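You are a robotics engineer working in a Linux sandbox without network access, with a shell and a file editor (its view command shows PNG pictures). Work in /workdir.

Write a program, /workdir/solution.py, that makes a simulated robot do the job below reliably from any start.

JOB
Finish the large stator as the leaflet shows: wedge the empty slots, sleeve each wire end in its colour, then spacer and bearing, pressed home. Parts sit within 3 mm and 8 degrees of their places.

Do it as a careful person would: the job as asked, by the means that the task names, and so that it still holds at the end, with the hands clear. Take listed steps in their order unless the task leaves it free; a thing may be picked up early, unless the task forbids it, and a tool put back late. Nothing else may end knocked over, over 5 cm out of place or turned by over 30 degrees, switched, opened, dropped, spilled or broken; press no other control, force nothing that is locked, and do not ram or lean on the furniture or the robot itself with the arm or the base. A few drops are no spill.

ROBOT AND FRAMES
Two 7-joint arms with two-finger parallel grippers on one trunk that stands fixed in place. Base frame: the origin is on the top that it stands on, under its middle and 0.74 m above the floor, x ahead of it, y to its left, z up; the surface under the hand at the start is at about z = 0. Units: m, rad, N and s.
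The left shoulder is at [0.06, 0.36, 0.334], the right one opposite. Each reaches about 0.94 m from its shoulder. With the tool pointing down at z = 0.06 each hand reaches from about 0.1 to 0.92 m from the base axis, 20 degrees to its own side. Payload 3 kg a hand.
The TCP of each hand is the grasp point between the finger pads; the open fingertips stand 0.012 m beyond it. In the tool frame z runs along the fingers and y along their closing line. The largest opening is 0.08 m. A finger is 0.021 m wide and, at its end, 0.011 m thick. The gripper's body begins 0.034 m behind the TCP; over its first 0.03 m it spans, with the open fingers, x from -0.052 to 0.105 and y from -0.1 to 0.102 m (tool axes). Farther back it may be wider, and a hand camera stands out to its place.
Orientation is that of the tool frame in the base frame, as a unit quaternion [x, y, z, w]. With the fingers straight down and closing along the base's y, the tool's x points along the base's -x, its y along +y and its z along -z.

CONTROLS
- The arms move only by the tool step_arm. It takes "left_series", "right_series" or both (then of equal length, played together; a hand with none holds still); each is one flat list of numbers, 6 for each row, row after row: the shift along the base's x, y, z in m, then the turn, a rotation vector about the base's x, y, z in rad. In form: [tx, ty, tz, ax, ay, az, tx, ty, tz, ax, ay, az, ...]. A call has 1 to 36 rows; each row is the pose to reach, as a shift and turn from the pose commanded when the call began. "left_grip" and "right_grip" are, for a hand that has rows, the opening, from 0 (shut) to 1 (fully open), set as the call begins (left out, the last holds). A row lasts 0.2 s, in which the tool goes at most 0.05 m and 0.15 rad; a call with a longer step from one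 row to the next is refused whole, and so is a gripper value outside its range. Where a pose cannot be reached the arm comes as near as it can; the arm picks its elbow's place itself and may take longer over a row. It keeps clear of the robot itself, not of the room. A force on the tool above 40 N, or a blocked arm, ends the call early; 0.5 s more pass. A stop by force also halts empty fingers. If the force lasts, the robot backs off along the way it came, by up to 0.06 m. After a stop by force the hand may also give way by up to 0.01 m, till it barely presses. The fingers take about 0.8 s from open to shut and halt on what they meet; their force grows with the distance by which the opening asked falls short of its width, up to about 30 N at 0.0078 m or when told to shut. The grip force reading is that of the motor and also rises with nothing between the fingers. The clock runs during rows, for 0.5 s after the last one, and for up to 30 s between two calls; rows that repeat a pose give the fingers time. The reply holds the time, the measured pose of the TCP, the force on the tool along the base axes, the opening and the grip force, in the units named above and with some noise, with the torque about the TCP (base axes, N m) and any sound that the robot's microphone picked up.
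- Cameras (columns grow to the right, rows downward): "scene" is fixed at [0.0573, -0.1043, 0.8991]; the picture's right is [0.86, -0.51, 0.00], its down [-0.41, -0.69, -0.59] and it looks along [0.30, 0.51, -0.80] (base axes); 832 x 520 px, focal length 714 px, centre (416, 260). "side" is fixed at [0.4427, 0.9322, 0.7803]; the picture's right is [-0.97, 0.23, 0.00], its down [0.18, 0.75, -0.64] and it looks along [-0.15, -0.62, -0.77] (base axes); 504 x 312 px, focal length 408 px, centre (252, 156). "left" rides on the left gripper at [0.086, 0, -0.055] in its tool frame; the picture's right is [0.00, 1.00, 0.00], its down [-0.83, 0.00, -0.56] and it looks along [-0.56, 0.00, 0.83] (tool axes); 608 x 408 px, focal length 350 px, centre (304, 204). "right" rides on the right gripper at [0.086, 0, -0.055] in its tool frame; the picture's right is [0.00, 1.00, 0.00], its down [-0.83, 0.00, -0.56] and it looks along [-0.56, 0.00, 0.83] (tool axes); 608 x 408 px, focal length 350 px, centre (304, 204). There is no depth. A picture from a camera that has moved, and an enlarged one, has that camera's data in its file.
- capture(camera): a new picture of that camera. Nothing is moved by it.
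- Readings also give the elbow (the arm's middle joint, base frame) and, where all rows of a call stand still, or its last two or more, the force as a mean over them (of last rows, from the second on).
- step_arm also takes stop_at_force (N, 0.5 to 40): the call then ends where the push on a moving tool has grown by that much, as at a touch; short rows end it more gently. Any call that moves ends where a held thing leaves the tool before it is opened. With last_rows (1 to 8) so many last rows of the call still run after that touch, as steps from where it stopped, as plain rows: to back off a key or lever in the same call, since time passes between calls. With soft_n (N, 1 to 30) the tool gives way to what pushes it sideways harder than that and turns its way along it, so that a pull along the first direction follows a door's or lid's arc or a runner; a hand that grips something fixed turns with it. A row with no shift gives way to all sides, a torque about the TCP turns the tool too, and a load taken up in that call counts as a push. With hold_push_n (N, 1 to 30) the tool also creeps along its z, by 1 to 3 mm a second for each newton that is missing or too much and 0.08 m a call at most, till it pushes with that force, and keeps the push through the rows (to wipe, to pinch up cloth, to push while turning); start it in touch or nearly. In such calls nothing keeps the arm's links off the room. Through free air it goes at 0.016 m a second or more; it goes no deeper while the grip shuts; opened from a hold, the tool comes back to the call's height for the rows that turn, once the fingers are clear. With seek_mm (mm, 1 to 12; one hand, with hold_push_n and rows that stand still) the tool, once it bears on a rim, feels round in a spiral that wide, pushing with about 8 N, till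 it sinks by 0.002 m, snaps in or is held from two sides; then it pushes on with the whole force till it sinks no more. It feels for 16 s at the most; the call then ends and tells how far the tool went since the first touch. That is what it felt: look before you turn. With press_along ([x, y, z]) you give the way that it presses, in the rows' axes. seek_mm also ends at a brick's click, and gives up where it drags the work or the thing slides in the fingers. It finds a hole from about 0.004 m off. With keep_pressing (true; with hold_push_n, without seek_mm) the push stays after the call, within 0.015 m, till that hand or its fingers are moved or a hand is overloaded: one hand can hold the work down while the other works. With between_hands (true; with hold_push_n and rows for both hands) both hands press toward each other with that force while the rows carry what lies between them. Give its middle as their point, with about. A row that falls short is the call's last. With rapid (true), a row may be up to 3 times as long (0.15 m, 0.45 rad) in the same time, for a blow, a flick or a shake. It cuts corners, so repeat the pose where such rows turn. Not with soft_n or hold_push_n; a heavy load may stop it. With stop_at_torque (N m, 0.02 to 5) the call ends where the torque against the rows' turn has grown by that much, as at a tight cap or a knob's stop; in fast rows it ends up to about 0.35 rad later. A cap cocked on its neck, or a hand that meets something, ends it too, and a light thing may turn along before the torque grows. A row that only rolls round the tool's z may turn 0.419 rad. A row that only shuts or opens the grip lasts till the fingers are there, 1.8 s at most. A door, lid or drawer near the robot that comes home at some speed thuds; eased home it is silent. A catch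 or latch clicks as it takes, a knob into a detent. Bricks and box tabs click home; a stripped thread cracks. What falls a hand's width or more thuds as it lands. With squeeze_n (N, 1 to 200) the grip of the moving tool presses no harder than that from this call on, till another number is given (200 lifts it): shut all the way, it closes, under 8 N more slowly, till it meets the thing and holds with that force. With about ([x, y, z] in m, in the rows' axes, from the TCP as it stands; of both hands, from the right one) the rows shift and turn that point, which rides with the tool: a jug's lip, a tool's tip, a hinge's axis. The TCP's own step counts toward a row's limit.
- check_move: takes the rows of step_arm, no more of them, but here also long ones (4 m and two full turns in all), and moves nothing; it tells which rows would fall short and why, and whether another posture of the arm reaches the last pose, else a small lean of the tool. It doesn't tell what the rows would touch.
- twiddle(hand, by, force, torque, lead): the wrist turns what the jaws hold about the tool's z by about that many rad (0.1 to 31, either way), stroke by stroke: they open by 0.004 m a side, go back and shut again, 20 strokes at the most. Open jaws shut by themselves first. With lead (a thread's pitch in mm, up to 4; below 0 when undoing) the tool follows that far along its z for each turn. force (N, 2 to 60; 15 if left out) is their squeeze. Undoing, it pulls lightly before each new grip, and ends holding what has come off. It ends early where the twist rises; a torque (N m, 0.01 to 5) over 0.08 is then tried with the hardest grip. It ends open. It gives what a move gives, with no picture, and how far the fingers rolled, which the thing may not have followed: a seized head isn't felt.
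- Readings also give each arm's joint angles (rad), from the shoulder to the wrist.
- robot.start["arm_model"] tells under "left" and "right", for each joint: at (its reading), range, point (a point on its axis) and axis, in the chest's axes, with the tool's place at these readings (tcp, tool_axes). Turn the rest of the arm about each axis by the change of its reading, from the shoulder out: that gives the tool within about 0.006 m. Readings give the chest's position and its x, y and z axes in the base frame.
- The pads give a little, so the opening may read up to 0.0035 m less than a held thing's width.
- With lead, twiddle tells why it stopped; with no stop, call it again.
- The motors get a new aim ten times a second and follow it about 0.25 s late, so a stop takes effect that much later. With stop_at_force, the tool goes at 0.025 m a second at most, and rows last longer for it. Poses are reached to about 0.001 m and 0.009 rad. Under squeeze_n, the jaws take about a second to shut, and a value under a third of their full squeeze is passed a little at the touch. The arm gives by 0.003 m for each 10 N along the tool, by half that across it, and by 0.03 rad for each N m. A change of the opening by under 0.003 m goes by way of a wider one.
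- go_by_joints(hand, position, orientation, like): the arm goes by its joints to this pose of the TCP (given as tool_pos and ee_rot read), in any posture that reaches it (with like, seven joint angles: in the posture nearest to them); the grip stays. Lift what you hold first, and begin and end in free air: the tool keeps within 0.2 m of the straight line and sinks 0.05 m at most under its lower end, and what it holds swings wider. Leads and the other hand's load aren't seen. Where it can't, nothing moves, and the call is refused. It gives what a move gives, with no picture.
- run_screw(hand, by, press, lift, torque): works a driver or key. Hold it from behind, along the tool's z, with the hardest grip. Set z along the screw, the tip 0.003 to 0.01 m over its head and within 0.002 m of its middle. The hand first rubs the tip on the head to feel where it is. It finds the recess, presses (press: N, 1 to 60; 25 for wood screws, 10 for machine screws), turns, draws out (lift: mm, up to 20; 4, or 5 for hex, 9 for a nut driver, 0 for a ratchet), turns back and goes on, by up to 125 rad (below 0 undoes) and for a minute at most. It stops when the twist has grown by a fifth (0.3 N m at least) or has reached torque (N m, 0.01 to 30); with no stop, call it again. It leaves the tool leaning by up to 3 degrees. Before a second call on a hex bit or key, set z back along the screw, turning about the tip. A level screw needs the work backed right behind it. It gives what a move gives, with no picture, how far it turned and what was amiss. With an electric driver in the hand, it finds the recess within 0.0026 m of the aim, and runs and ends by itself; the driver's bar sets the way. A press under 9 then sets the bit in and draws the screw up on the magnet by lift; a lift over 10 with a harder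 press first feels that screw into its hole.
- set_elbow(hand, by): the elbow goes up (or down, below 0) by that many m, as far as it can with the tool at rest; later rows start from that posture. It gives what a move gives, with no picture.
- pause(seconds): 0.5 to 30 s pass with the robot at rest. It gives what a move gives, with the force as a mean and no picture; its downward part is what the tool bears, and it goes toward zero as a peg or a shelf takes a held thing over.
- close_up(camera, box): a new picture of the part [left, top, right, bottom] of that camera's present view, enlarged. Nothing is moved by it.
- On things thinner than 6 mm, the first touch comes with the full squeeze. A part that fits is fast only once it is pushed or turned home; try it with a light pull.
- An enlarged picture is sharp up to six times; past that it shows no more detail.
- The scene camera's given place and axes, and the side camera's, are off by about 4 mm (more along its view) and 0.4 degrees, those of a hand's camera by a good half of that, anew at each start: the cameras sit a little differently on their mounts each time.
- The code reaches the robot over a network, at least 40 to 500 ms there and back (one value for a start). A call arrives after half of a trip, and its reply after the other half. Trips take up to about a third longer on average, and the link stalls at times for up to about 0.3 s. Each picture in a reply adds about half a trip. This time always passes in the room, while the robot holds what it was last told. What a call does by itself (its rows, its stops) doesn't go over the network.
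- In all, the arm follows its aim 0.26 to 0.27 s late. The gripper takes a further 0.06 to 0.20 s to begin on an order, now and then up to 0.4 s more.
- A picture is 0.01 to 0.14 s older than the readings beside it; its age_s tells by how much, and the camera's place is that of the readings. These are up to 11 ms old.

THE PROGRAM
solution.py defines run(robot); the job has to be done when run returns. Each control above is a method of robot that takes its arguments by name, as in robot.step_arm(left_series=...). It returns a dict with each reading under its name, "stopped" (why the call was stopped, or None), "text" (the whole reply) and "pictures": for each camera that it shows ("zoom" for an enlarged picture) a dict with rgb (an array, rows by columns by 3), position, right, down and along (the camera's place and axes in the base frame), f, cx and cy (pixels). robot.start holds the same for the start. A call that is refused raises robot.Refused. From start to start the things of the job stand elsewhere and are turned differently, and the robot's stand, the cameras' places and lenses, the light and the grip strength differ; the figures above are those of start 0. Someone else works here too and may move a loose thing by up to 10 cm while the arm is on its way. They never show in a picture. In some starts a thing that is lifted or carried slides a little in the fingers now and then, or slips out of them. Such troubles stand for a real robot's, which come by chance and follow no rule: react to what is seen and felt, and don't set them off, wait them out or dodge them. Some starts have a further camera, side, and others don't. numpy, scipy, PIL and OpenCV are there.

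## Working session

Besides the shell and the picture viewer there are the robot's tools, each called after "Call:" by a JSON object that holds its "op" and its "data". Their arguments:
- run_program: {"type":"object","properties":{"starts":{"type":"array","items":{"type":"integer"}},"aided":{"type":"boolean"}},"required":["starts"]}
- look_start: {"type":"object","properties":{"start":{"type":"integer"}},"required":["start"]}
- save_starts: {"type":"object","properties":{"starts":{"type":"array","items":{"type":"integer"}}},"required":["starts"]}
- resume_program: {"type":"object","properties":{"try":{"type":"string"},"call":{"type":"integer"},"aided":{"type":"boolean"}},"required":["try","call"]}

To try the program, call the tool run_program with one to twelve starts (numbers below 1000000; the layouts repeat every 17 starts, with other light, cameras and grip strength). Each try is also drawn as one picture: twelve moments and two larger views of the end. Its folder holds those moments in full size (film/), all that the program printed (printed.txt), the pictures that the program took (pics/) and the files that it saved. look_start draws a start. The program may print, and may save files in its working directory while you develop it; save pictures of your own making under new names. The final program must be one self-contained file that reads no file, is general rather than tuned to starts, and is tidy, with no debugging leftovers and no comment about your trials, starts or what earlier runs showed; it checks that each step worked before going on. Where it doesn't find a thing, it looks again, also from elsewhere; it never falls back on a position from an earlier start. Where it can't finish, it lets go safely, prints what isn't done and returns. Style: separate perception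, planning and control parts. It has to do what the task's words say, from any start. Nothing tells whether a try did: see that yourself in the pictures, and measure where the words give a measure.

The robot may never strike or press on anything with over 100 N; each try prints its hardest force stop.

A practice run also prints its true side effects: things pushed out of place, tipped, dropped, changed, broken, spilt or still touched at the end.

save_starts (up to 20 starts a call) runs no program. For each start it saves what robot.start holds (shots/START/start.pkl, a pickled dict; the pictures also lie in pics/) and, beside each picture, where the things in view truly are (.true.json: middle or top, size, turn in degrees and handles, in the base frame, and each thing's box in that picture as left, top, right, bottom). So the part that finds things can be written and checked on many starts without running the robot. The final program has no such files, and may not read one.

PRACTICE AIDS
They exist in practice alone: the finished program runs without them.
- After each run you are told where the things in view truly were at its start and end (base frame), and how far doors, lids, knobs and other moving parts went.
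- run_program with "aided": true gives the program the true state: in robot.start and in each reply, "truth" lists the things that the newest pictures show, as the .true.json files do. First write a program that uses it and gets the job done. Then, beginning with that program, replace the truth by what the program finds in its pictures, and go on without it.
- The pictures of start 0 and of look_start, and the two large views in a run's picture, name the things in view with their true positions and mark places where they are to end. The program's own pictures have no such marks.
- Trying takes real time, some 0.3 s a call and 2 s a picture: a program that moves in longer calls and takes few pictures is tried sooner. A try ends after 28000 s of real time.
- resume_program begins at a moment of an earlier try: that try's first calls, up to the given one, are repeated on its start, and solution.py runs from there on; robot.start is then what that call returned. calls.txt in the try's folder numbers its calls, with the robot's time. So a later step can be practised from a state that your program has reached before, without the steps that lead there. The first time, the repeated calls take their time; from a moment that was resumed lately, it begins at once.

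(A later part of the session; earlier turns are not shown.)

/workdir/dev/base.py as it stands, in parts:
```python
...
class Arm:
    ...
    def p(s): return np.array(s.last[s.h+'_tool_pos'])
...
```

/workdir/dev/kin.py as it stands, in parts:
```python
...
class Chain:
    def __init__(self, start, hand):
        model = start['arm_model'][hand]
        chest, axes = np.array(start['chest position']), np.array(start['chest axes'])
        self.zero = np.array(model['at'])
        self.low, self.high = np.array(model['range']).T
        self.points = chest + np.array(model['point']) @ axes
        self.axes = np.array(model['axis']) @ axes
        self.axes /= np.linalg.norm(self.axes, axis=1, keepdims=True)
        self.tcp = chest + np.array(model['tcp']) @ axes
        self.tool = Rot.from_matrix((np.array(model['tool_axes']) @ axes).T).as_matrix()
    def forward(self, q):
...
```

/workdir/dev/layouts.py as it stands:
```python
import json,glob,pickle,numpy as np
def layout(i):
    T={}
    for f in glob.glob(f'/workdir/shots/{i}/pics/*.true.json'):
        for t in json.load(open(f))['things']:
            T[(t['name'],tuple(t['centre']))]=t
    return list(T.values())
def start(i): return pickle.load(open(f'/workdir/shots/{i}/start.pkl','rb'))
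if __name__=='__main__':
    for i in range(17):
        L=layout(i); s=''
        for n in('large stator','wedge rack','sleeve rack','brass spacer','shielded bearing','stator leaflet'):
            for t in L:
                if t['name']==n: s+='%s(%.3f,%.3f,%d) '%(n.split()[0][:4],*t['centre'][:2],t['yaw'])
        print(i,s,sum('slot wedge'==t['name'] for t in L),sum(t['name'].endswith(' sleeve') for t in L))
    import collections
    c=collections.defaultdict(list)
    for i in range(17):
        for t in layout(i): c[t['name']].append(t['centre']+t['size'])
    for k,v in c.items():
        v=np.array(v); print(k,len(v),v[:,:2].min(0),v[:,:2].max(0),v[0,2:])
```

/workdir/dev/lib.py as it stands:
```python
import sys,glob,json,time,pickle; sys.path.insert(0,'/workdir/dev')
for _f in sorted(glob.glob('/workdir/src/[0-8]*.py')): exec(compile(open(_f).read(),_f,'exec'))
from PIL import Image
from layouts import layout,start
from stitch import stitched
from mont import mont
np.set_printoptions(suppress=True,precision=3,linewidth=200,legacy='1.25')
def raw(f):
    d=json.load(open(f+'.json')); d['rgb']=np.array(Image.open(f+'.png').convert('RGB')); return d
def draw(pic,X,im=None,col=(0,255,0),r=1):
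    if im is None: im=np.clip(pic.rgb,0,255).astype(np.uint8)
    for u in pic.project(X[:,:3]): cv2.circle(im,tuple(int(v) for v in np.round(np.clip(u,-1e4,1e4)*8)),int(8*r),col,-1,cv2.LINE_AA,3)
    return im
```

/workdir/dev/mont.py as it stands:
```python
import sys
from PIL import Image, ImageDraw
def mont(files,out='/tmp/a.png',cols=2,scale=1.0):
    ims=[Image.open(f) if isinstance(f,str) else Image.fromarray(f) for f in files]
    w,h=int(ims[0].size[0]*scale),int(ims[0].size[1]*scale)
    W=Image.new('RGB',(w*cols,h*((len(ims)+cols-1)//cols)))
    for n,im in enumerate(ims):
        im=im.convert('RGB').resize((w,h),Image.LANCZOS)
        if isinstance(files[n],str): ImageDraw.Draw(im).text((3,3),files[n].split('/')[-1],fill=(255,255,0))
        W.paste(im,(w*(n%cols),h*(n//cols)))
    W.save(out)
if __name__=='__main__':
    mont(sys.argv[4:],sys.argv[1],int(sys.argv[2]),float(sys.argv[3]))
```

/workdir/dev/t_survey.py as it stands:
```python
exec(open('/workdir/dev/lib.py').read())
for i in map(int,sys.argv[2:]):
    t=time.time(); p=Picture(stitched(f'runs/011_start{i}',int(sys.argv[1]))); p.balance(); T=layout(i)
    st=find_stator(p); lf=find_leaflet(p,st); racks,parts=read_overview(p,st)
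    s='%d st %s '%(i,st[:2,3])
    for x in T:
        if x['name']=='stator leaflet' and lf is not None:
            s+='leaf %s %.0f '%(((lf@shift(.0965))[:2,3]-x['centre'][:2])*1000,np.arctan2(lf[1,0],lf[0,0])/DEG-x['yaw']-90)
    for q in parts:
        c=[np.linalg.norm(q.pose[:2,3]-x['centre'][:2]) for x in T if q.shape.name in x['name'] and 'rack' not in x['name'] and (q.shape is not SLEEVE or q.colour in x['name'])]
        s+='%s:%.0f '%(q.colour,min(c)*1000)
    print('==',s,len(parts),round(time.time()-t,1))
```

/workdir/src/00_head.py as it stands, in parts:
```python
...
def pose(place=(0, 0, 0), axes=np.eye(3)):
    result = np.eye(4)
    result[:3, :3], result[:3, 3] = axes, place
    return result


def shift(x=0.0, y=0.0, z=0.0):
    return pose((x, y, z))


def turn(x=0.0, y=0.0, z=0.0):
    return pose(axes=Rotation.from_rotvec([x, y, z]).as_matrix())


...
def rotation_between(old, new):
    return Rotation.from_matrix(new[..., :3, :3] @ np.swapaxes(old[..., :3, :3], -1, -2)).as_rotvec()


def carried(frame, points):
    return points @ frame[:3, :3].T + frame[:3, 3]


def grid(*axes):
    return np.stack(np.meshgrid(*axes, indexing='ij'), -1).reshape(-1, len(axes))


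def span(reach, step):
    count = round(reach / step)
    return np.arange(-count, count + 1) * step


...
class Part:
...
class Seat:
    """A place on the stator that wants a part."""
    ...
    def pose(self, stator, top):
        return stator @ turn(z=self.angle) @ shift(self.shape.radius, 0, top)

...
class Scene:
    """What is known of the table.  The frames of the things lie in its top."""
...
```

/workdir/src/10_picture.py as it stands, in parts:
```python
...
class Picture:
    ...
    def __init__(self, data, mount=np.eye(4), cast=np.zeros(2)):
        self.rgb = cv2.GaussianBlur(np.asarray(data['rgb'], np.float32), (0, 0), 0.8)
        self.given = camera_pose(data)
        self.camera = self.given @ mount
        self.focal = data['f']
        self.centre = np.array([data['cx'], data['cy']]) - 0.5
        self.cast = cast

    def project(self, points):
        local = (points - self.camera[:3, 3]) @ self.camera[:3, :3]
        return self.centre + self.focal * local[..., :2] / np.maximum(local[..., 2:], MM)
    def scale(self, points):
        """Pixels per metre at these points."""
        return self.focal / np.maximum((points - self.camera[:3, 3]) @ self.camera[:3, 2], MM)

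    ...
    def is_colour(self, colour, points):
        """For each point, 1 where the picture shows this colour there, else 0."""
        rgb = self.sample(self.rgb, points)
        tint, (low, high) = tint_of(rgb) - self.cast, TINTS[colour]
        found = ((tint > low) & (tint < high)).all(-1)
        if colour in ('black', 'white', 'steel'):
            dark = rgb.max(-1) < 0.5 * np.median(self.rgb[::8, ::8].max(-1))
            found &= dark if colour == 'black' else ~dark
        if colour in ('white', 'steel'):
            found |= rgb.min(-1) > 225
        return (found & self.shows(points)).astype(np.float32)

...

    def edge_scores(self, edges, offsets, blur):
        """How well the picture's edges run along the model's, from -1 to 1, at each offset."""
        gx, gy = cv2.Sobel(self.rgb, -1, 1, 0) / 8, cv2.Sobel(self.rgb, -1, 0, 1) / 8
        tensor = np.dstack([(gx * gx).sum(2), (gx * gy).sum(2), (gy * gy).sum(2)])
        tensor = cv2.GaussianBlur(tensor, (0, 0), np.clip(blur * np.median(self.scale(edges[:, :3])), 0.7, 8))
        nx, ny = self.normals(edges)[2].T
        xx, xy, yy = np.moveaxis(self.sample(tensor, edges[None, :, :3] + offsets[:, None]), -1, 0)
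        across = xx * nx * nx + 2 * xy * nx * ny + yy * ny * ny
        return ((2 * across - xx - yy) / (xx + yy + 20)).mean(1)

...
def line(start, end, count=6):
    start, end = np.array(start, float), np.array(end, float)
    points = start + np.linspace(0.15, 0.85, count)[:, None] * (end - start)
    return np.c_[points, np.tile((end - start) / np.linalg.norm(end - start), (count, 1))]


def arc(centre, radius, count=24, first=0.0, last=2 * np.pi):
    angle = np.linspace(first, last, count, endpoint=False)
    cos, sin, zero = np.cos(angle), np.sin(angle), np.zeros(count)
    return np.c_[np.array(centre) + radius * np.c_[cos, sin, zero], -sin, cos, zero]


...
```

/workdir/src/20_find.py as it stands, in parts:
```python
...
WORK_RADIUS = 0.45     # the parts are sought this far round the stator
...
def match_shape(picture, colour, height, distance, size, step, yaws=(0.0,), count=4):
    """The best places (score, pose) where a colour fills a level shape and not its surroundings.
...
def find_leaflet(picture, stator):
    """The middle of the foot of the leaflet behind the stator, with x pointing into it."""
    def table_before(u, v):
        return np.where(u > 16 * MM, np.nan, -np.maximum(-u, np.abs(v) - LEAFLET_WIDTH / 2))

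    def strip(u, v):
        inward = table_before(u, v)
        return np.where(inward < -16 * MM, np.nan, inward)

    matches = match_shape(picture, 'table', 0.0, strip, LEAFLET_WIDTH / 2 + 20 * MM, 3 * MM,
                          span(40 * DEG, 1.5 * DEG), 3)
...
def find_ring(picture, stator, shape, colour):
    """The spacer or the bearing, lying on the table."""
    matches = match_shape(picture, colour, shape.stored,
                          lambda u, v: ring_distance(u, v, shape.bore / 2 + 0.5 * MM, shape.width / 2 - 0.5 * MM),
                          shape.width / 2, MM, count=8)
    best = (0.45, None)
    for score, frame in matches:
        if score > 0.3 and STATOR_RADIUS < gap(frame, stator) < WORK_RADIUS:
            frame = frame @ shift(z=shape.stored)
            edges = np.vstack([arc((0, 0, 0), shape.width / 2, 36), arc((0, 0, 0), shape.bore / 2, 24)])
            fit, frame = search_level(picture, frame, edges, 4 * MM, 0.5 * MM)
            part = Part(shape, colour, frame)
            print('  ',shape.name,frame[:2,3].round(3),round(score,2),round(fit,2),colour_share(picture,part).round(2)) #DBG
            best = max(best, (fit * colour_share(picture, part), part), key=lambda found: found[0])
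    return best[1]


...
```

```bash
cd /workdir; python3 - <<'E'
import re
f='src/10_picture.py'; s=open(f).read()
s=s.replace("""        self.cast = cast
""","""        self.cast = cast
        self.brightness = np.median(self.rgb[::8, ::8].max(-1))
        self.tensors = {}
""")
s=s.replace("0.5 * np.median(self.rgb[::8, ::8].max(-1))\n            found","0.5 * self.brightness\n            found")
s=s.replace('''    def edge_scores(self, edges, offsets, blur):
        """How well the picture's edges run along the model's, from -1 to 1, at each offset."""
        gx, gy = cv2.Sobel(self.rgb, -1, 1, 0) / 8, cv2.Sobel(self.rgb, -1, 0, 1) / 8
        tensor = np.dstack([(gx * gx).sum(2), (gx * gy).sum(2), (gy * gy).sum(2)])
        tensor = cv2.GaussianBlur(tensor, (0, 0), np.clip(blur * np.median(self.scale(edges[:, :3])), 0.7, 8))
''','''    def tensor(self, blur):
        """The products of the picture's gradients, blurred over that many pixels."""
        if blur not in self.tensors:
            gx, gy = cv2.Sobel(self.rgb, -1, 1, 0) / 8, cv2.Sobel(self.rgb, -1, 0, 1) / 8
            products = np.dstack([(gx * gx).sum(2), (gx * gy).sum(2), (gy * gy).sum(2)])
            self.tensors[blur] = cv2.GaussianBlur(products, (0, 0), blur)
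        return self.tensors[blur]

    def edge_scores(self, edges, offsets, blur):
        """How well the picture's edges run along the model's, from -1 to 1, at each offset."""
        tensor = self.tensor(max(0.7, round(2 * blur * np.median(self.scale(edges[:, :3]))) / 2))
''')
open(f,'w').write(s)
f='src/20_find.py'; s=open(f).read()
s=s.replace("best = (0.45, None)","best = (0.62, None)")
s=s.replace('''    def table_before(u, v):
        return np.where(u > 16 * MM, np.nan, -np.maximum(-u, np.abs(v) - LEAFLET_WIDTH / 2))

    def strip(u, v):
        inward = table_before(u, v)
        return np.where(inward < -16 * MM, np.nan, inward)

    matches = match_shape(picture, 'table', 0.0, strip,''','''    def table_round_foot(u, v):
        inward = np.minimum(u, LEAFLET_WIDTH / 2 - np.abs(v))
        return np.where((u > 16 * MM) | (inward < -16 * MM), np.nan, inward)

    matches = match_shape(picture, 'table', 0.0, table_round_foot,''')
open(f,'w').write(s)
E
cat > src/30_plan.py <<'E'
# ==========================================================================
# Planning: kinematics, free room, and the choice of hand, grasp and posture
# ==========================================================================

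DOWN = pose(axes=np.diag([-1.0, 1.0, -1.0]))
FULL_OPENING = 0.08
TRAVEL_HEIGHT = 0.18        # of the TCP between strokes
TALLEST = 0.28              # allowed for where the table has not been searched
FINGERTIP, FINGERTIP_FLAT = 12 * MM, 6.5 * MM
YAWS = np.arange(0, 360, 15) * DEG
TILTS = np.array([0, 10, -10, 20, -20, 30, -30, 40, -40]) * DEG
ELBOW_SWINGS = (0.0, 0.7, -0.7, 1.5, -1.5)
LEAST_ROOM = 0.3            # of the margin wished for


def hand_boxes(opening, load=0.0):
    """Low and high corners, in the tool frame, of the hand and of a part that hangs from it."""
    gape = opening / 2 / MM
    boxes = [((-35, -103, -110), (35, 103, -34)), ((-52, -20, -85), (-30, 20, -34)),
             ((30, -20, -110), (112, 20, -40)), ((-45, -45, -170), (45, 100, -110))]
    for side in (-1, 1):
        for half, thick, back, front in ((6.5, 11, 8, 12), (10.5, 11, -8, 8), (10.5, 27, -40, -8)):
            ys = sorted((side * gape, side * (gape + thick)))
            boxes.append(((-half, ys[0], back), (half, ys[1], front)))
    if load:
        boxes.append(((-20, -16, 0), (20, 16, load / MM)))
    return np.array(boxes) * MM


class Chain:
    """The kinematics of one arm, for many postures at once."""

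    def __init__(self, start, hand):
        model = start['arm_model'][hand]
        chest = pose(start['chest position'], np.array(start['chest axes']).T)
        self.zero = np.array(model['at'])
        self.low, self.high = np.array(model['range']).T
        self.points = carried(chest, np.array(model['point']))
        self.axes = np.array(model['axis']) @ chest[:3, :3].T
        self.axes /= np.linalg.norm(self.axes, axis=1, keepdims=True)
        self.tool = chest @ pose(model['tcp'], Rotation.from_matrix(np.array(model['tool_axes']).T).as_matrix())

    def forward(self, postures):
        """The tool's poses, and a point and the direction of each joint's axis."""
        link = np.tile(np.eye(4), (len(postures), 1, 1))
        points, axes = np.empty((2, len(postures), 7, 3))
        for j, (point, axis) in enumerate(zip(self.points, self.axes)):
            points[:, j], axes[:, j] = link[:, :3, :3] @ point + link[:, :3, 3], link[:, :3, :3] @ axis
            cross, angle = np.cross(np.eye(3), axis), (postures[:, j] - self.zero[j])[:, None, None]
            link[:, :3, :3] = link[:, :3, :3] @ (np.eye(3) + np.sin(angle) * cross + (1 - np.cos(angle)) * (cross @ cross))
            link[:, :3, 3] = points[:, j] - link[:, :3, :3] @ point
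        return link @ self.tool, points, axes

    def inverse(self, goals, postures, steps):
        """Postures near the given ones for these tool poses, and whether each got there."""
        for _ in range(steps):
            tools, points, axes = self.forward(postures)
            error = np.c_[goals[:, :3, 3] - tools[:, :3, 3], 0.3 * rotation_between(tools, goals)]
            slopes = np.concatenate([np.cross(axes, tools[:, None, :3, 3] - points), 0.3 * axes], 2)
            slopes *= np.clip(self.slack(postures) / 0.15, 0.2, 1)[..., None] ** 0.5
            step = (slopes @ np.linalg.solve(slopes.transpose(0, 2, 1) @ slopes + 1e-4 * np.eye(6), error[..., None]))[..., 0]
            step *= np.clip(self.slack(postures) / 0.15, 0.2, 1) ** 0.5
            step /= np.maximum(1, np.abs(step).max(1, keepdims=True) / 0.5)
            postures = np.clip(postures + step, self.low + 0.03, self.high - 0.03)
        return postures, np.linalg.norm(error, axis=1) < MM

    def slack(self, postures):
        return np.minimum(postures - self.low, self.high - postures)

    def seeds(self, goals):
        """For each goal, first guesses with the elbow swung to several sides."""
        hand = np.sign(self.axes[0, 2])
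        offset = goals[:, :2, 3] - 0.2 * goals[:, :2, 2] - self.points[0, :2]
        heading = hand * np.arctan2(offset[:, 1], offset[:, 0])
        roll = heading - hand * np.arctan2(-goals[:, 1, 0], -goals[:, 0, 0])
        middle = (self.low[6] + self.high[6]) / 2
        seeds = np.tile([0, -0.3, 0, 2.5, 0, 0.9, 0], (len(goals), len(ELBOW_SWINGS), 1))
        seeds[..., 0], seeds[..., 2] = heading[:, None] - np.array(ELBOW_SWINGS), np.array(ELBOW_SWINGS) * hand
        seeds[..., 6] = ((roll - middle + np.pi) % (2 * np.pi) - np.pi + middle)[:, None]
        return np.clip(seeds.reshape(-1, 7), self.low + 0.1, self.high - 0.1)

    def spheres(self, postures):
        """Spheres (centre and radius) round the arm from its shoulder to its elbow, and from there to its hand."""
        tools, points, axes = self.forward(postures)

        def along(first, last, radius, count):
            centres = first[:, None] + np.linspace(0, 1, count)[:, None] * (last - first)[:, None]
            return np.concatenate([centres, np.full(centres.shape[:2] + (1,), radius)], 2)

        shoulder, elbow, wrist = points[:, 1], points[:, 3], points[:, 5]
        flange = tools[:, :3, 3] - 0.16 * tools[:, :3, 2]
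        upper = [along(shoulder - 0.07 * axes[:, 1], shoulder + 0.07 * axes[:, 1], 0.062, 4),
                 along(shoulder, points[:, 2], 0.062, 6)]
        lower = [along(elbow, wrist, 0.062, 7), along(elbow, wrist + 0.08 * axes[:, 5], 0.05, 7),
                 along(flange, flange - 0.085 * tools[:, :3, 2], 0.048, 3)]
        return np.concatenate(upper, 1), np.concatenate(lower, 1)

    def foot(self):
        """Spheres round the arm's fixed foot."""
        x, y, _ = self.points[0]
        return np.array([[x + dx, y, z, radius] for dx, z, radius in (
            (0, 0.0, 0.074), (0, 0.04, 0.072), (0, 0.08, 0.064), (0, 0.12, 0.058), (0, 0.16, 0.057), (0, 0.20, 0.057),
            (0, 0.24, 0.06), (0, 0.28, 0.062), (-0.05, 0.02, 0.09), (-0.1, 0.02, 0.08))])


def spheres(points, radius, margin):
    """Obstacles are rows of a centre, a radius and the margin wished for round it."""
    points = np.asarray(points, float).reshape(-1, 3)
    return np.c_[points, np.broadcast_to(radius, len(points)), np.full(len(points), margin)]


def obstacles_of(scene, aim=None):
    """Spheres round all that is known on the table, but for the part, wire or shaft at the aim."""
    groups = [spheres([(0.02, 0, z) for z in (0.0, 0.04, 0.08)], 0.055, 30 * MM),
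              spheres([(-0.01 - 0.1 * z, 0, z) for z in np.arange(0.1, 0.7, 0.04)], 0.04, 30 * MM)]
    if scene.stator is None:
        return np.vstack(groups)
    posts = [spheres(carried(part.pose, grid([0.0], [0.0], -np.arange(0, part.shape.length, 5 * MM))),
                     part.shape.width / 2, 12 * MM) for part in scene.parts if part.shape in (WEDGE, SLEEVE)]
    posts += [spheres(carried(part.pose, arc((0, 0, -5 * MM), part.shape.width / 2 - 5 * MM, 8)[:, :3]), 6 * MM, 12 * MM)
              for part in scene.parts if part.shape in (SPACER, BEARING)]
    for angle in WIRE_ANGLES:
        wire = grid([SLEEVE.radius], [0.0], np.arange(76, 113, 4) * MM)
        posts.append(spheres(carried(scene.stator @ turn(z=angle), wire), SLEEVE.width / 2, 8 * MM))
    posts.append(spheres(carried(scene.stator, grid([0.0], [0.0], np.arange(80, 109, 4) * MM)), 6 * MM, 8 * MM))
    groups += [post for post in posts
               if aim is None or np.linalg.norm(post[:, :2].mean(0) - aim[:2, 3]) > 5 * MM]
    disc = grid(span(60 * MM, 6 * MM), span(60 * MM, 6 * MM), [WINDING_TOP - 4 * MM])
    groups.append(spheres(carried(scene.stator, disc[np.hypot(*disc[:, :2].T) < 56 * MM]), 4 * MM, 3 * MM))
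    wall = np.vstack([arc((0, 0, z), STATOR_RADIUS - 6 * MM, 40)[:, :3] for z in np.arange(20, 61, 10) * MM])
    groups.append(spheres(carried(scene.stator, wall), 7 * MM, 8 * MM))
    nest = grid(span(66 * MM, 11 * MM), span(66 * MM, 11 * MM), [8 * MM])
    groups.append(spheres(carried(scene.stator, nest[np.hypot(*nest[:, :2].T) > 55 * MM]), 8 * MM, 8 * MM))
    for rack in scene.racks:
        board = grid(span(72 * MM, 9 * MM), span(14 * MM, 7 * MM), [RACK_TOP / 2])
        groups.append(spheres(carried(rack, board), RACK_TOP / 2 + MM, 4 * MM))
    if scene.leaflet is not None:
        y, rise = grid(span(LEAFLET_WIDTH / 2 + 0.015, 0.015), np.linspace(0, 1, 21)).T
        face = np.c_[rise * LEAFLET_LEAN + 10 * MM, y, rise * LEAFLET_HEIGHT - 5 * MM]
        groups.append(spheres(carried(scene.leaflet, face), 14 * MM, 25 * MM))
    return np.vstack(groups)


def room_round_boxes(tools, boxes, obstacles):
    """For each tool pose, the least distance of its boxes from an obstacle, in margins."""
    obstacles = np.broadcast_to(obstacles, (len(tools),) + obstacles.shape[-2:])
    local = ((obstacles[..., :3] - tools[:, None, :3, 3]) @ tools[:, :3, :3]).astype(np.float32)
    distance = np.inf
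    for low, high in boxes.astype(np.float32):
        outside = local - np.clip(local, low, high)
        distance = np.minimum(distance, np.einsum('ijk,ijk->ij', outside, outside))
    return ((np.sqrt(distance) - obstacles[..., 3]) / obstacles[..., 4]).min(1)


@dataclass
class Stroke:
    """A way down to a pose: the pose above it, and the posture in which the arm starts there."""
    hand: str
    low: np.ndarray
    high: np.ndarray
    posture: np.ndarray
    cost: float


class Planner:
    def __init__(self, start, scene):
        self.scene = scene
        self.chains = {hand: Chain(start, hand) for hand in HANDS}

    def floor(self, points):
        """The height that must be kept over these points."""
        if self.scene.leaflet is None:
            return np.full(points.shape[:-1], TALLEST)
        return TALLEST * (np.linalg.norm(points[..., :2] - self.scene.stator[:2, 3], axis=-1) > WORK_RADIUS + 0.1)

    def hand_room(self, tools, boxes, obstacles):
        """Free room round the hand, from the things, the arms' feet and the table."""
        feet = np.vstack([chain.foot() for chain in self.chains.values()])
        obstacles = np.vstack([obstacles, spheres(feet[:, :3], feet[:, 3], 30 * MM)])
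        near = cdist(obstacles[:, :3], tools[:, :3, 3]).min(1) - obstacles[:, 3] < 0.24
        room = room_round_boxes(tools, boxes, obstacles[near]) if near.any() else np.ones(len(tools))
        for box, margin in zip(boxes, [12 * MM] * 4 + [MM] * len(boxes)):
            corners = grid(*box.T) @ tools[:, :3, :3].transpose(0, 2, 1) + tools[:, None, :3, 3]
            room = np.minimum(room, (corners[..., 2] - self.floor(corners)).min(1) / margin)
        return np.minimum(room, 1)

    def arm_room(self, hand, postures, obstacles):
        """Free room round the arm's links, and between its hand and its own upper arm."""
        chain = self.chains[hand]
        upper, lower = chain.spheres(postures)
        links = np.concatenate([upper[:, 6:], lower], 1)
        obstacles = np.vstack([obstacles[::5, :4]] + [other.foot() for other in self.chains.values()])
        distance = (cdist(links[..., :3].reshape(-1, 3), obstacles[:, :3]) - obstacles[:, 3]).min(1)
        distance = np.minimum(distance.reshape(links.shape[:2]), links[..., 2] - self.floor(links))
        distance[:, :2] = np.inf
        own = np.linalg.norm(upper[:, :7, None, :3] - lower[:, None, [5, 6, 12, 13, 14, 15, 16], :3], axis=-1) - 0.115
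        body = np.concatenate([upper, np.full(upper.shape[:2] + (1,), 30 * MM)], 2)
        return np.min([(distance - links[..., 3]).min(1) / (30 * MM), own.min((1, 2)) / (30 * MM),
                       room_round_boxes(chain.forward(postures)[0], hand_boxes(FULL_OPENING)[:4], body),
                       np.ones(len(postures))], 0)

    def strokes(self, hand, lows, opening, now, aim=None, height=TRAVEL_HEIGHT):
        """For each of these poses the best stroke straight down to it, or None."""
        chain, obstacles, lows = self.chains[hand], obstacles_of(self.scene, aim), np.array(lows)
        room = self.hand_room(lows, hand_boxes(opening), obstacles)
        result, clear = [None] * len(lows), np.flatnonzero(room > LEAST_ROOM)
        if not len(clear):
            return result
        postures, index = chain.seeds(lows[clear]), np.repeat(clear, len(ELBOW_SWINGS))
        room, slack = room[index], np.full(len(index), np.inf)
        for rise, steps in ((0.0, 40), (0.5, 12), (1.0, 12)):
            goals = lows[index]
            goals[:, 2, 3] += rise * np.maximum(height - goals[:, 2, 3], 0)
            postures, there = chain.inverse(goals, postures, steps)
            if not there.any():
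                return result
            postures, goals, index, room, slack = (a[there] for a in (postures, goals, index, room, slack))
            room = np.minimum(room, self.arm_room(hand, postures, obstacles))
            stretch = np.linalg.norm(chain.forward(postures)[1][:, 5] - chain.points[1], axis=1)
            slack = np.min([slack, chain.slack(postures).min(1), 8 * (0.72 - stretch)], 0)
        room = np.minimum(room, self.hand_room(goals, hand_boxes(opening), obstacles))
        cost = 4 * (1 - room) + 2 * np.clip(1 - slack / 0.25, 0, 1) ** 2 + 0.08 * np.abs(postures - now).sum(1)
        for k in np.argsort(-cost):
            if room[k] > LEAST_ROOM:
                result[index[k]] = Stroke(hand, lows[index[k]], goals[k], postures[k], cost[k])
        return result

    def ranked(self, *args, **options):
        return sorted(filter(None, self.strokes(*args, **options)), key=lambda stroke: stroke.cost)

    def route(self, hand, start, goal, load):
        """Postures to go through, in straight lines by the joints, from one posture to another."""
        chain, obstacles = self.chains[hand], obstacles_of(self.scene)
        boxes = hand_boxes(FULL_OPENING, load)

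        def room(*postures):
            path = np.vstack([np.linspace(a, b, int(np.abs(b - a).max() / 0.08) + 3)[1:-1]
                              for a, b in zip(postures, postures[1:])])
            tools, ends = chain.forward(path)[0], chain.forward(np.array(postures))[0]
            sag = (tools[:, 2, 3].min() - ends[:, 2, 3].min() + 0.05) / 0.02
            return min(self.hand_room(tools, boxes, obstacles).min(), self.arm_room(hand, path, obstacles).min(), sag)

        wanted = 0.8 * min(room(start, start), room(goal, goal))
        if room(start, goal) >= wanted:
            return [goal]
        random = np.random.default_rng(0)
        vias = np.clip((start + goal) / 2 + random.normal(size=(400, 7)) * np.linspace(0.1, 0.7, 400)[:, None],
                       chain.low + 0.1, chain.high - 0.1)
        tools = chain.forward(vias)[0]
        fit = (tools[:, 2, 3] > TRAVEL_HEIGHT + 0.03) & (self.hand_room(tools, boxes, obstacles) >= 1)
        for via in vias[fit][:60]:
            if room(start, via, goal) >= wanted:
                return [via, goal]
        return None


def grasps(shape, tilt):
    """Tool poses, in the part's frame, that grip it with this lean about the closing line.

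    They come in groups, with the width gripped; within a group the part looks the same to the hand.
    """
    def grasp(yaw):
        rise = max(0.0, FINGERTIP * (np.cos(tilt) - 1) + FINGERTIP_FLAT * abs(np.sin(tilt)))
        return shift(z=shape.hold + rise) @ turn(z=yaw) @ turn(y=tilt) @ DOWN

    if shape is WEDGE:
        return [(shape.width, [grasp(0), grasp(np.pi)]), (shape.thickness, [grasp(np.pi / 2), grasp(-np.pi / 2)])]
    return [(shape.width, [grasp(yaw) for yaw in YAWS])]


@dataclass
class Transfer:
    """How a part gets to its seat."""
    pick: Stroke
    place: Stroke
    width: float
    cost: float


def plan_transfers(planner, part, seat, postures, active):
    """Ways to take the part to the seat, the best first.  The active hand and an upright tool are preferred."""
    target = seat.pose(planner.scene.stator, seat.shape.release)
    choices = [(3 * abs(tilt) + (0.0 if hand == active else 1.0), hand, tilt) for hand in HANDS for tilt in TILTS]
    transfers = []
    for handicap, hand, tilt in sorted(choices):
        if transfers and transfers[0].cost < handicap + 1.0:
            break
        for width, group in grasps(part.shape, tilt):
            picks = planner.ranked(hand, part.pose @ np.array(group), width + 12 * MM, postures[hand], part.pose)
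            places = picks and planner.ranked(hand, target @ np.array(group), width + 6 * MM, picks[0].posture, target)
            transfers += [Transfer(pick, places[0], width, handicap + pick.cost + places[0].cost)
                          for pick in picks[:3] if places]
        transfers.sort(key=lambda transfer: transfer.cost)
    return transfers


E
cat > dev/t_plan.py <<'E'
exec(open('/workdir/dev/lib.py').read())
EXTRA={1:dict(st=(.36,.47),lf=(.598,.408,-88)),12:dict(st=(.36,.47),lf=(.60,.47,-90))}
def scene_of(i):
    T=layout(i); sc=Scene()
    for t in T:
        c=t['centre']; n=t['name']; f=shift(c[0],c[1])
        if n=='large stator': sc.stator=f
        if n=='stator leaflet': sc.leaflet=f@turn(z=(t['yaw']+90)*DEG)@shift(-.0965)
        if n=='slot wedge': sc.parts.append(Part(WEDGE,'white',f@turn(z=t['yaw']*DEG)@shift(z=.034)))
        if n.endswith(' sleeve'): sc.parts.append(Part(SLEEVE,n.split()[0],f@turn(z=t['yaw']*DEG)@shift(z=.046)))
        if n=='brass spacer': sc.parts.append(Part(SPACER,'brass',f@shift(z=.012)))
        if n=='shielded bearing': sc.parts.append(Part(BEARING,'steel',f@shift(z=.010)))
    for sh in(WEDGE,SLEEVE):
        P=[p for p in sc.parts if p.shape is sh]; m=np.mean([p.pose[:3,3] for p in P],0); sc.racks.append(pose([m[0],m[1],0],P[0].pose[:3,:3]))
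    if i in EXTRA:
        sc.stator=shift(*EXTRA[i]['st']); l=EXTRA[i]['lf']; sc.leaflet=shift(*l[:2])@turn(z=(l[2]+90)*DEG)@shift(-.0965)
    return sc
def desc(s):
    R=s.low[:3,:3]; return '%4.0f/%3.0f'%(np.arctan2(-R[0,1],R[1,1])/DEG,-np.arcsin(R[2,0])/DEG)
if __name__=='__main__':
  for i in map(int,sys.argv[1:]):
    sc=scene_of(i); st=start(i); pl=Planner(st,sc); t=time.time()
    seats=[Seat(WEDGE,'white',a*DEG) for a in(0,90,180,270)]+[Seat(SLEEVE,c,a) for c,a in zip(SLEEVE_COLOURS,WIRE_ANGLES)]+[Seat(SPACER,'brass',0),Seat(BEARING,'steel',0)]
    q={h:np.array([0,-.7,0,2.5,0,1.2,0]) for h in HANDS}; act='left'; s=''
    for seat in seats:
        P=[p for p in sc.parts if p.colour==seat.colour]
        if not P: continue
        tr=plan_transfers(pl,P[0],seat,q,act)
        if not tr: s+=' %s:NONE'%seat.colour; sc.parts.remove(P[0]); continue
        b=tr[0]; act=b.pick.hand; r1=pl.route(act,q[act],b.pick.posture,0); r2=pl.route(act,b.pick.posture,b.place.posture,.035); q[act]=b.place.posture; sc.parts.remove(P[0])
        s+=' %s:%s%s%s %.1f %s%s'%(seat.colour[:3],act[0].upper(),desc(b.pick).split('/')[1].strip(),'t' if b.width<.004 else '',b.cost,len(r1 or []),len(r2 or []))
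    print(i,s,'%.0fs'%(time.time()-t))
E
python3 dev/t_survey.py 0 1 | grep ==; (python3 dev/t_plan.py 0 1 2 3 4 5 6 7 & python3 dev/t_plan.py 8 9 10 11 12 13 14 15 16; wait)
```

```text
== 1 st [0.36  0.469] yellow:1 black:1 red:1 blue:2 white:1 white:1 white:1 white:1 brass:1 steel:1  10 4.7
0  whi:L-0 0.7 11 whi:L-10 2.0 11 whi:L10 5.2 12 whi:L-20 2.9 11 bla:L-0 1.2 11 red:L20 1.9 11 yel:R-0 1.4 11 blu:R-0 0.2 11 bra:L20 3.5 11 ste:L-20 2.3 11 23s
1  whi:L-10 1.9 11 whi:L-20 2.2 11 white:NONE whi:L-40 4.2 11 bla:L-0 0.6 11 red:L-10 1.6 11 yel:L-10 1.8 11 blu:L-0 0.8 11 brass:NONE ste:L-30 4.9 22 23s
2  whi:L-0 1.2 11 whi:L-20 2.0 11 whi:L10 6.3 12 whi:L-40 3.2 21 bla:L-0 1.2 11 red:L20 1.9 11 yel:R-0 1.4 11 blu:R-0 0.2 11 bra:L10 2.8 11 ste:L10 1.7 11 25s
3  whi:R-0t 3.6 11 whi:R-0 1.3 11 whi:R10 1.1 11 whi:R-0t 0.3 11 bla:R-0 0.8 11 red:R-0 1.0 11 yel:R-0 0.9 11 blu:R20 1.9 11 bra:R-10 1.1 11 ste:R-0 0.3 11 11s
4  whi:L-10 1.7 11 whi:L-20 2.5 11 white:NONE whi:L-40 3.2 11 bla:R10 2.4 11 red:R-10 1.5 12 yel:R-0 0.3 11 blu:R-0 0.3 11 bra:L-10 3.1 11 ste:L-10 1.3 11 20s
5  whi:L-0 1.5 11 whi:R10 2.4 11 whi:R-0 0.6 11 whi:R-0t 0.6 11 bla:R-0 0.4 11 red:R-0 0.6 11 yel:R-0 0.4 11 blu:R-0 0.2 11 bra:R-0 3.0 11 ste:R-0 0.2 11 14s
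6  whi:L-20 2.2 11 whi:R-0 1.7 11 whi:R-0 0.5 11 whi:R-0 0.5 11 bla:R-0 0.9 11 red:R-0 0.3 11 yel:R-10 1.5 11 blu:R-0 0.4 11 bra:R-10 3.2 11 ste:R-0 0.3 11 11s
7  whi:R-20 3.3 11 whi:R-0 1.1 11 whi:R-0 0.6 11 whi:R-0 0.6 11 bla:R-0 0.9 11 red:R10 1.2 11 yel:R-0 0.3 11 blu:R10 1.7 11 bra:R20 4.0 11 ste:R-0 0.6 11 9s
8  whi:L-30 2.6 11 whi:R10 2.9 11 whi:R-0 0.8 11 whi:R-0t 0.6 11 bla:R-0 0.5 11 red:R-0 0.6 11 yel:R-0 0.6 11 blu:R-0 0.4 11 bra:R-0 0.4 11 ste:R-0 0.3 11 13s
9  whi:L10 1.2 11 whi:L20 2.1 11 white:NONE whi:L-40 2.9 11 bla:L-10 1.5 11 red:L-20 1.9 11 yel:R-0 1.4 11 blu:R-0 0.3 11 bra:L-10 2.3 11 ste:L-20 3.0 11 22s
10  whi:L-0 1.0 11 whi:L-0 2.5 11 whi:R-0 1.8 11 whi:R-0 0.6 11 bla:R-0 0.2 11 red:R-0 0.2 11 yel:R-0 0.3 11 blu:R-0 0.1 11 bra:R-0 0.1 11 ste:R-0 0.1 11 11s
11  whi:R-0 2.0 11 whi:R-0 0.6 11 whi:R-0 0.6 11 whi:R-0 0.9 11 bla:R-10 2.0 11 red:R-10 1.6 11 yel:L-0 1.8 11 blu:L-0 0.3 11 bra:L10 1.1 11 ste:L-0 0.7 11 11s
12  whi:L-10 1.2 11 whi:L-10 1.9 11 white:NONE whi:L-40 3.6 11 bla:L20 1.7 11 red:L20 2.2 11 yel:L20 1.4 11 blu:L30 2.1 11 brass:NONE steel:NONE 27s
13  whi:L-20 1.9 11 whi:R-0 1.7 11 whi:R-0 0.5 11 whi:R-0 0.5 11 bla:R-0 0.2 11 red:R-0 0.2 11 yel:R-0 0.8 11 blu:R-0 0.1 11 bra:R-0 1.2 11 ste:R20 2.9 22 10s
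14  whi:L-20 3.0 11 whi:L-0t 4.0 11 white:NONE whi:L-10 5.9 11 bla:L10 1.3 11 red:L20 1.6 11 yel:R-0 1.4 11 blu:R-0 0.3 11 bra:L20 4.2 11 ste:L10 1.4 11 23s
15  whi:R-0 2.3 11 whi:R-0 0.5 11 whi:R-0 0.4 11 whi:R-0t 0.4 11 yel:R-0 1.0 11 blu:R-0 0.2 11 brass:NONE ste:R-0 0.2 11 6s
16  white:NONE whi:R-0 2.8 11 whi:R-0t 2.2 11 whi:R-0t 0.4 11 bla:R-0 0.7 11 red:R-0 0.5 11 yel:R-0 1.0 11 blu:R-0 0.3 11 bra:R-0 2.3 11 ste:R-20 3.2 11 13s
```

```bash
cd /workdir; cat > dev/t_dbg.py <<'E'
exec(open('/workdir/dev/t_plan.py').read().split("if __name__")[0])
def why(pl,hand,low,opening,aim):
    ch=pl.chains[hand]; ob=obstacles_of(pl.scene,aim); hr=pl.hand_room(low[None],hand_boxes(opening),ob)[0]
    print(' hand room %.2f'%hr)
    if hr<.3: return
    q=ch.seeds(low[None]); g=np.repeat(low[None],len(q),0)
    for rise,steps in((0,40),(1,24)):
        g[:,2,3]+=rise*(.18-g[:,2,3]); q,ok=ch.inverse(g,q,steps); ar=pl.arm_room(hand,q,ob)
        up,lo=ch.spheres(q); own=(np.linalg.norm(up[:,:7,None,:3]-lo[:,None,[5,6,12,13,14,15,16],:3],axis=-1)-.115).min((1,2))
        for k in range(len(q)): print('   ',rise,q[k].round(2),ok[k],ar[k].round(2),own[k].round(3))
if __name__=='__main__':
    sc=scene_of(4); pl=Planner(start(4),sc); t=Seat(WEDGE,'white',np.pi).pose(sc.stator,WEDGE.release)
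    for g in grasps(WEDGE,0)[0][1]: why(pl,'left',t@g,.0174,t)
E
python3 dev/t_dbg.py
```

```text
 hand room 0.96
    0 [-0.04 -0.34 -0.01  3.01 -0.01  0.25 -3.18] False 1.0 0.079
    0 [ 0.81 -0.45 -1.29  3.01 -1.21  0.47 -2.43] False 0.43 0.013
    0 [-0.44 -0.31  0.7   3.01  0.76  0.29 -3.62] False 1.0 0.03
    0 [-0.88 -1.7   1.84  3.01  1.84  1.76 -3.62] False -1.61 -0.042
    0 [ 0.86 -1.62 -1.79  3.01 -1.79  1.61 -2.35] False -0.83 0.011
    1 [-0.02 -0.85 -0.03  3.01 -0.03  0.79 -3.16] False 1.0 0.079
    1 [ 0.77 -1.31 -1.17  3.01 -1.16  1.33 -2.43] False 0.57 0.017
    1 [-0.49 -0.93  0.72  3.01  0.73  0.93 -3.62] False 1.0 0.031
    1 [-0.49 -0.93  0.72  3.01  0.73  0.93 -3.62] False 1.0 0.031
    1 [ 0.92 -1.7  -1.34  3.01 -1.35  1.72 -2.31] False 0.39 0.012
 hand room 0.96
    0 [-0.04 -0.34 -0.01  3.01 -0.01  0.26 -0.04] False 1.0 0.079
    0 [ 0.81 -0.46 -1.3   3.01 -1.21  0.47  0.72] False 0.43 0.013
    0 [-0.9  -0.46  1.3   3.01  1.21  0.47 -0.8 ] False -1.27 -0.038
    0 [-0.95 -1.59  1.78  3.01  1.78  1.58 -0.88] False -1.61 -0.048
    0 [ 0.87 -1.56 -1.77  3.01 -1.77  1.55  0.8 ] False -0.17 0.011
    1 [-0.03 -0.85 -0.03  3.01 -0.03  0.79 -0.02] False 1.0 0.079
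    1 [ 0.77 -1.31 -1.17  3.01 -1.16  1.33  0.72] False 0.57 0.017
    1 [-0.85 -1.31  1.17  3.01  1.16  1.33 -0.8 ] False -0.93 -0.028
    1 [-1.   -1.7   1.34  3.01  1.35  1.72 -0.91] False -1.55 -0.047
    1 [ 0.91 -1.7  -1.34  3.01 -1.35  1.72  0.83] False 0.39 0.012
```

```bash
cd /workdir; python3 - <<'E'
f='src/30_plan.py'; s=open(f).read()
s=s.replace("self.low + 0.03, self.high - 0.03)","self.low + 0.012, self.high - 0.012)")
s=s.replace("TILTS = np.array([0, 10, -10, 20, -20, 30, -30, 40, -40]) * DEG","TILTS = np.array([0, 7, -7, 14, -14, 21, -21, 30, -30, 40, -40]) * DEG")
s=s.replace("((30, -20, -110), (112, 20, -40))","((30, -20, -110), (112, 20, -44))")
s=s.replace("""        wire = grid([SLEEVE.radius], [0.0], np.arange(76, 113, 4) * MM)
        posts.append(spheres(carried(scene.stator @ turn(z=angle), wire), SLEEVE.width / 2, 8 * MM))
""","""        heights = np.arange(78, 115, 3) * MM
        sleeved = any(seat.shape is SLEEVE and seat.angle == angle for seat in scene.filled)
        posts.append(spheres(carried(scene.stator @ turn(z=angle), grid([SLEEVE.radius], [0.0], heights)),
                             np.where(sleeved & (heights < SLEEVE.home), SLEEVE.width / 2, MM), 7 * MM))
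""")
s=s.replace("np.arange(80, 109, 4) * MM)), 6 * MM, 8 * MM))","np.arange(81, 110, 4) * MM)), 6 * MM, 7 * MM))")
open(f,'w').write(s)
E
cat > dev/t_dbg2.py <<'E'
exec(open('/workdir/dev/t_plan.py').read().split("if __name__")[0])
q0=np.array([0,-.7,0,2.5,0,1.2,0])
def table(i,colour,angle,release=None):
    sc=scene_of(i); pl=Planner(start(i),sc); P=[p for p in sc.parts if p.colour==colour]; sh=P[0].shape
    if sh in(SPACER,BEARING): sc.filled=[Seat(SLEEVE,'x',a) for a in WIRE_ANGLES]
    t=Seat(sh,colour,angle*DEG).pose(sc.stator,release or sh.release)
    for hand in HANDS:
        for gi in range(2 if sh is WEDGE else 1):
            for nm,T,ex in [('place',t,.006)]+[('pick ',p.pose,.012) for p in P]:
                s=''
                for tilt in sorted(TILTS):
                    w,g=grasps(sh,tilt)[gi]; r=pl.ranked(hand,T@np.array(g),w+ex,q0,T)
                    hr=pl.hand_room(T@np.array(g),hand_boxes(w+ex),obstacles_of(sc,T)).max()
                    s+=' %4.1f'%r[0].cost if r else '    -' if hr>.3 else '    x'
                if any(c.isdigit() for c in s): print(i,colour,hand[0],gi,nm,s)
print('                 ',np.sort(TILTS)/DEG)
for a in sys.argv[1:]:
    a=a.split(','); table(int(a[0]),a[1],int(a[2]),float(a[3])*MM if len(a)>3 else None)
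E
python3 dev/t_dbg2.py 4,white,180 12,white,180 16,white,0 1,brass,0 12,steel,0 15,brass,0
```

```text
                  [-40. -30. -21. -14.  -7.   0.   7.  14.  21.  30.  40.]
4 white l 0 place     -    -    -  4.9  4.6    -  5.1    -    -    -    -
4 white l 0 pick      x  0.4  0.5  0.8  1.3  1.8  1.2  0.7  0.4  0.2  0.2
4 white l 0 pick      x  0.5  0.9  1.4  2.1    -  1.9  1.3  0.8  0.4  2.1
4 white l 0 pick      x    -  1.6    -    -    -    -    -  1.5  0.8  2.5
4 white l 0 pick      x    x    x    -    -    -    -    -    -  2.0  3.0
4 white l 1 pick      x  2.1  2.4  2.9  2.9  3.6  2.6  2.0  1.8  1.8  2.0
4 white l 1 pick      x  2.0  2.0  2.5  3.3    -  3.2  2.2  1.7  1.7  1.9
4 white l 1 pick      x  1.9  2.1  2.7    -    -    -  2.5  1.8  1.6  1.9
4 white l 1 pick      x  1.9  2.2  3.0    -    -    -  2.8  1.9  1.6  1.8
4 white r 0 place     -  2.8  0.6  0.6  0.6  0.4  0.6  0.5  0.5  2.6    -
4 white r 1 place     x    x    x  2.2  1.1  0.4  1.4  2.5    x    x    x
12 white l 0 place     -    -    -  4.1    -    -  5.1    -    -    -    -
12 white l 0 pick      x  0.4  0.4  0.5  0.8  1.3  0.7  0.3  0.2  0.2  0.2
12 white l 0 pick      x  0.4  0.6  1.0  1.7  2.5  1.5  0.9  0.4  0.2  2.2
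12 white l 0 pick      x    -  1.3  2.0    -    -    -  1.9  1.1  0.5  2.3
12 white l 0 pick      x    -    -    -    -    -    -    -    -  1.1  2.4
12 white l 1 pick      x  3.1  3.6  3.9  3.1  3.1  2.4  1.9  1.8  1.9  2.1
12 white l 1 pick      x  2.3  3.3  3.7  3.4    -  3.0  2.2  1.7  1.6  1.8
12 white l 1 pick      x  2.3  2.6  3.4    -    -    -  3.0  2.2  1.9  2.1
16 white l 0 place     x    x    x  2.9  1.3  0.2  0.2  0.2  0.6  2.4    x
16 white l 1 pick      x    -    -    -    -    -    -    -    -    -  3.3
16 white r 0 place     x    x    x  2.9  1.3  0.3  0.3  0.3  0.7  2.5    x
16 white r 0 pick      x    x    x    -  2.2  1.6  2.5    x    x    x    x
16 white r 0 pick      x    x  0.8  2.1    x    x    x  1.9  2.3    x    x
16 white r 1 pick      x  2.0  1.9  1.9  2.0  2.2  2.0  2.7  1.9  2.0  2.2
16 white r 1 pick      x    x  2.0  2.0  2.1  2.3  2.1  1.9  2.0  2.0    x
16 white r 1 pick      x    x  4.4  2.3  2.1  2.3  2.1  1.9  1.8  2.1  3.1
16 white r 1 pick      x    -  3.6  2.7  1.9  2.1  1.9  2.8  1.7  1.8  2.0
1 brass l 0 place     x  2.4  0.4  0.4  0.8  1.3  0.6  0.2  0.2  2.2    x
1 brass l 0 pick      x    x    x    x    x    x    x  2.8    x  1.9    x
12 steel l 0 place   1.7  0.3  0.4  0.4  0.8  1.3  0.6  0.2  0.1  0.1  1.4
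12 steel r 0 place   2.0    -    -    -    -    -    -    -    -    -  3.5
15 brass l 0 place     x  2.4  0.4  0.4  0.4  0.4  0.2  0.2  0.2  2.2    x
15 brass r 0 place     x  2.4  0.4  0.3  0.3  0.3  0.3  0.3  0.3  2.4    x
```

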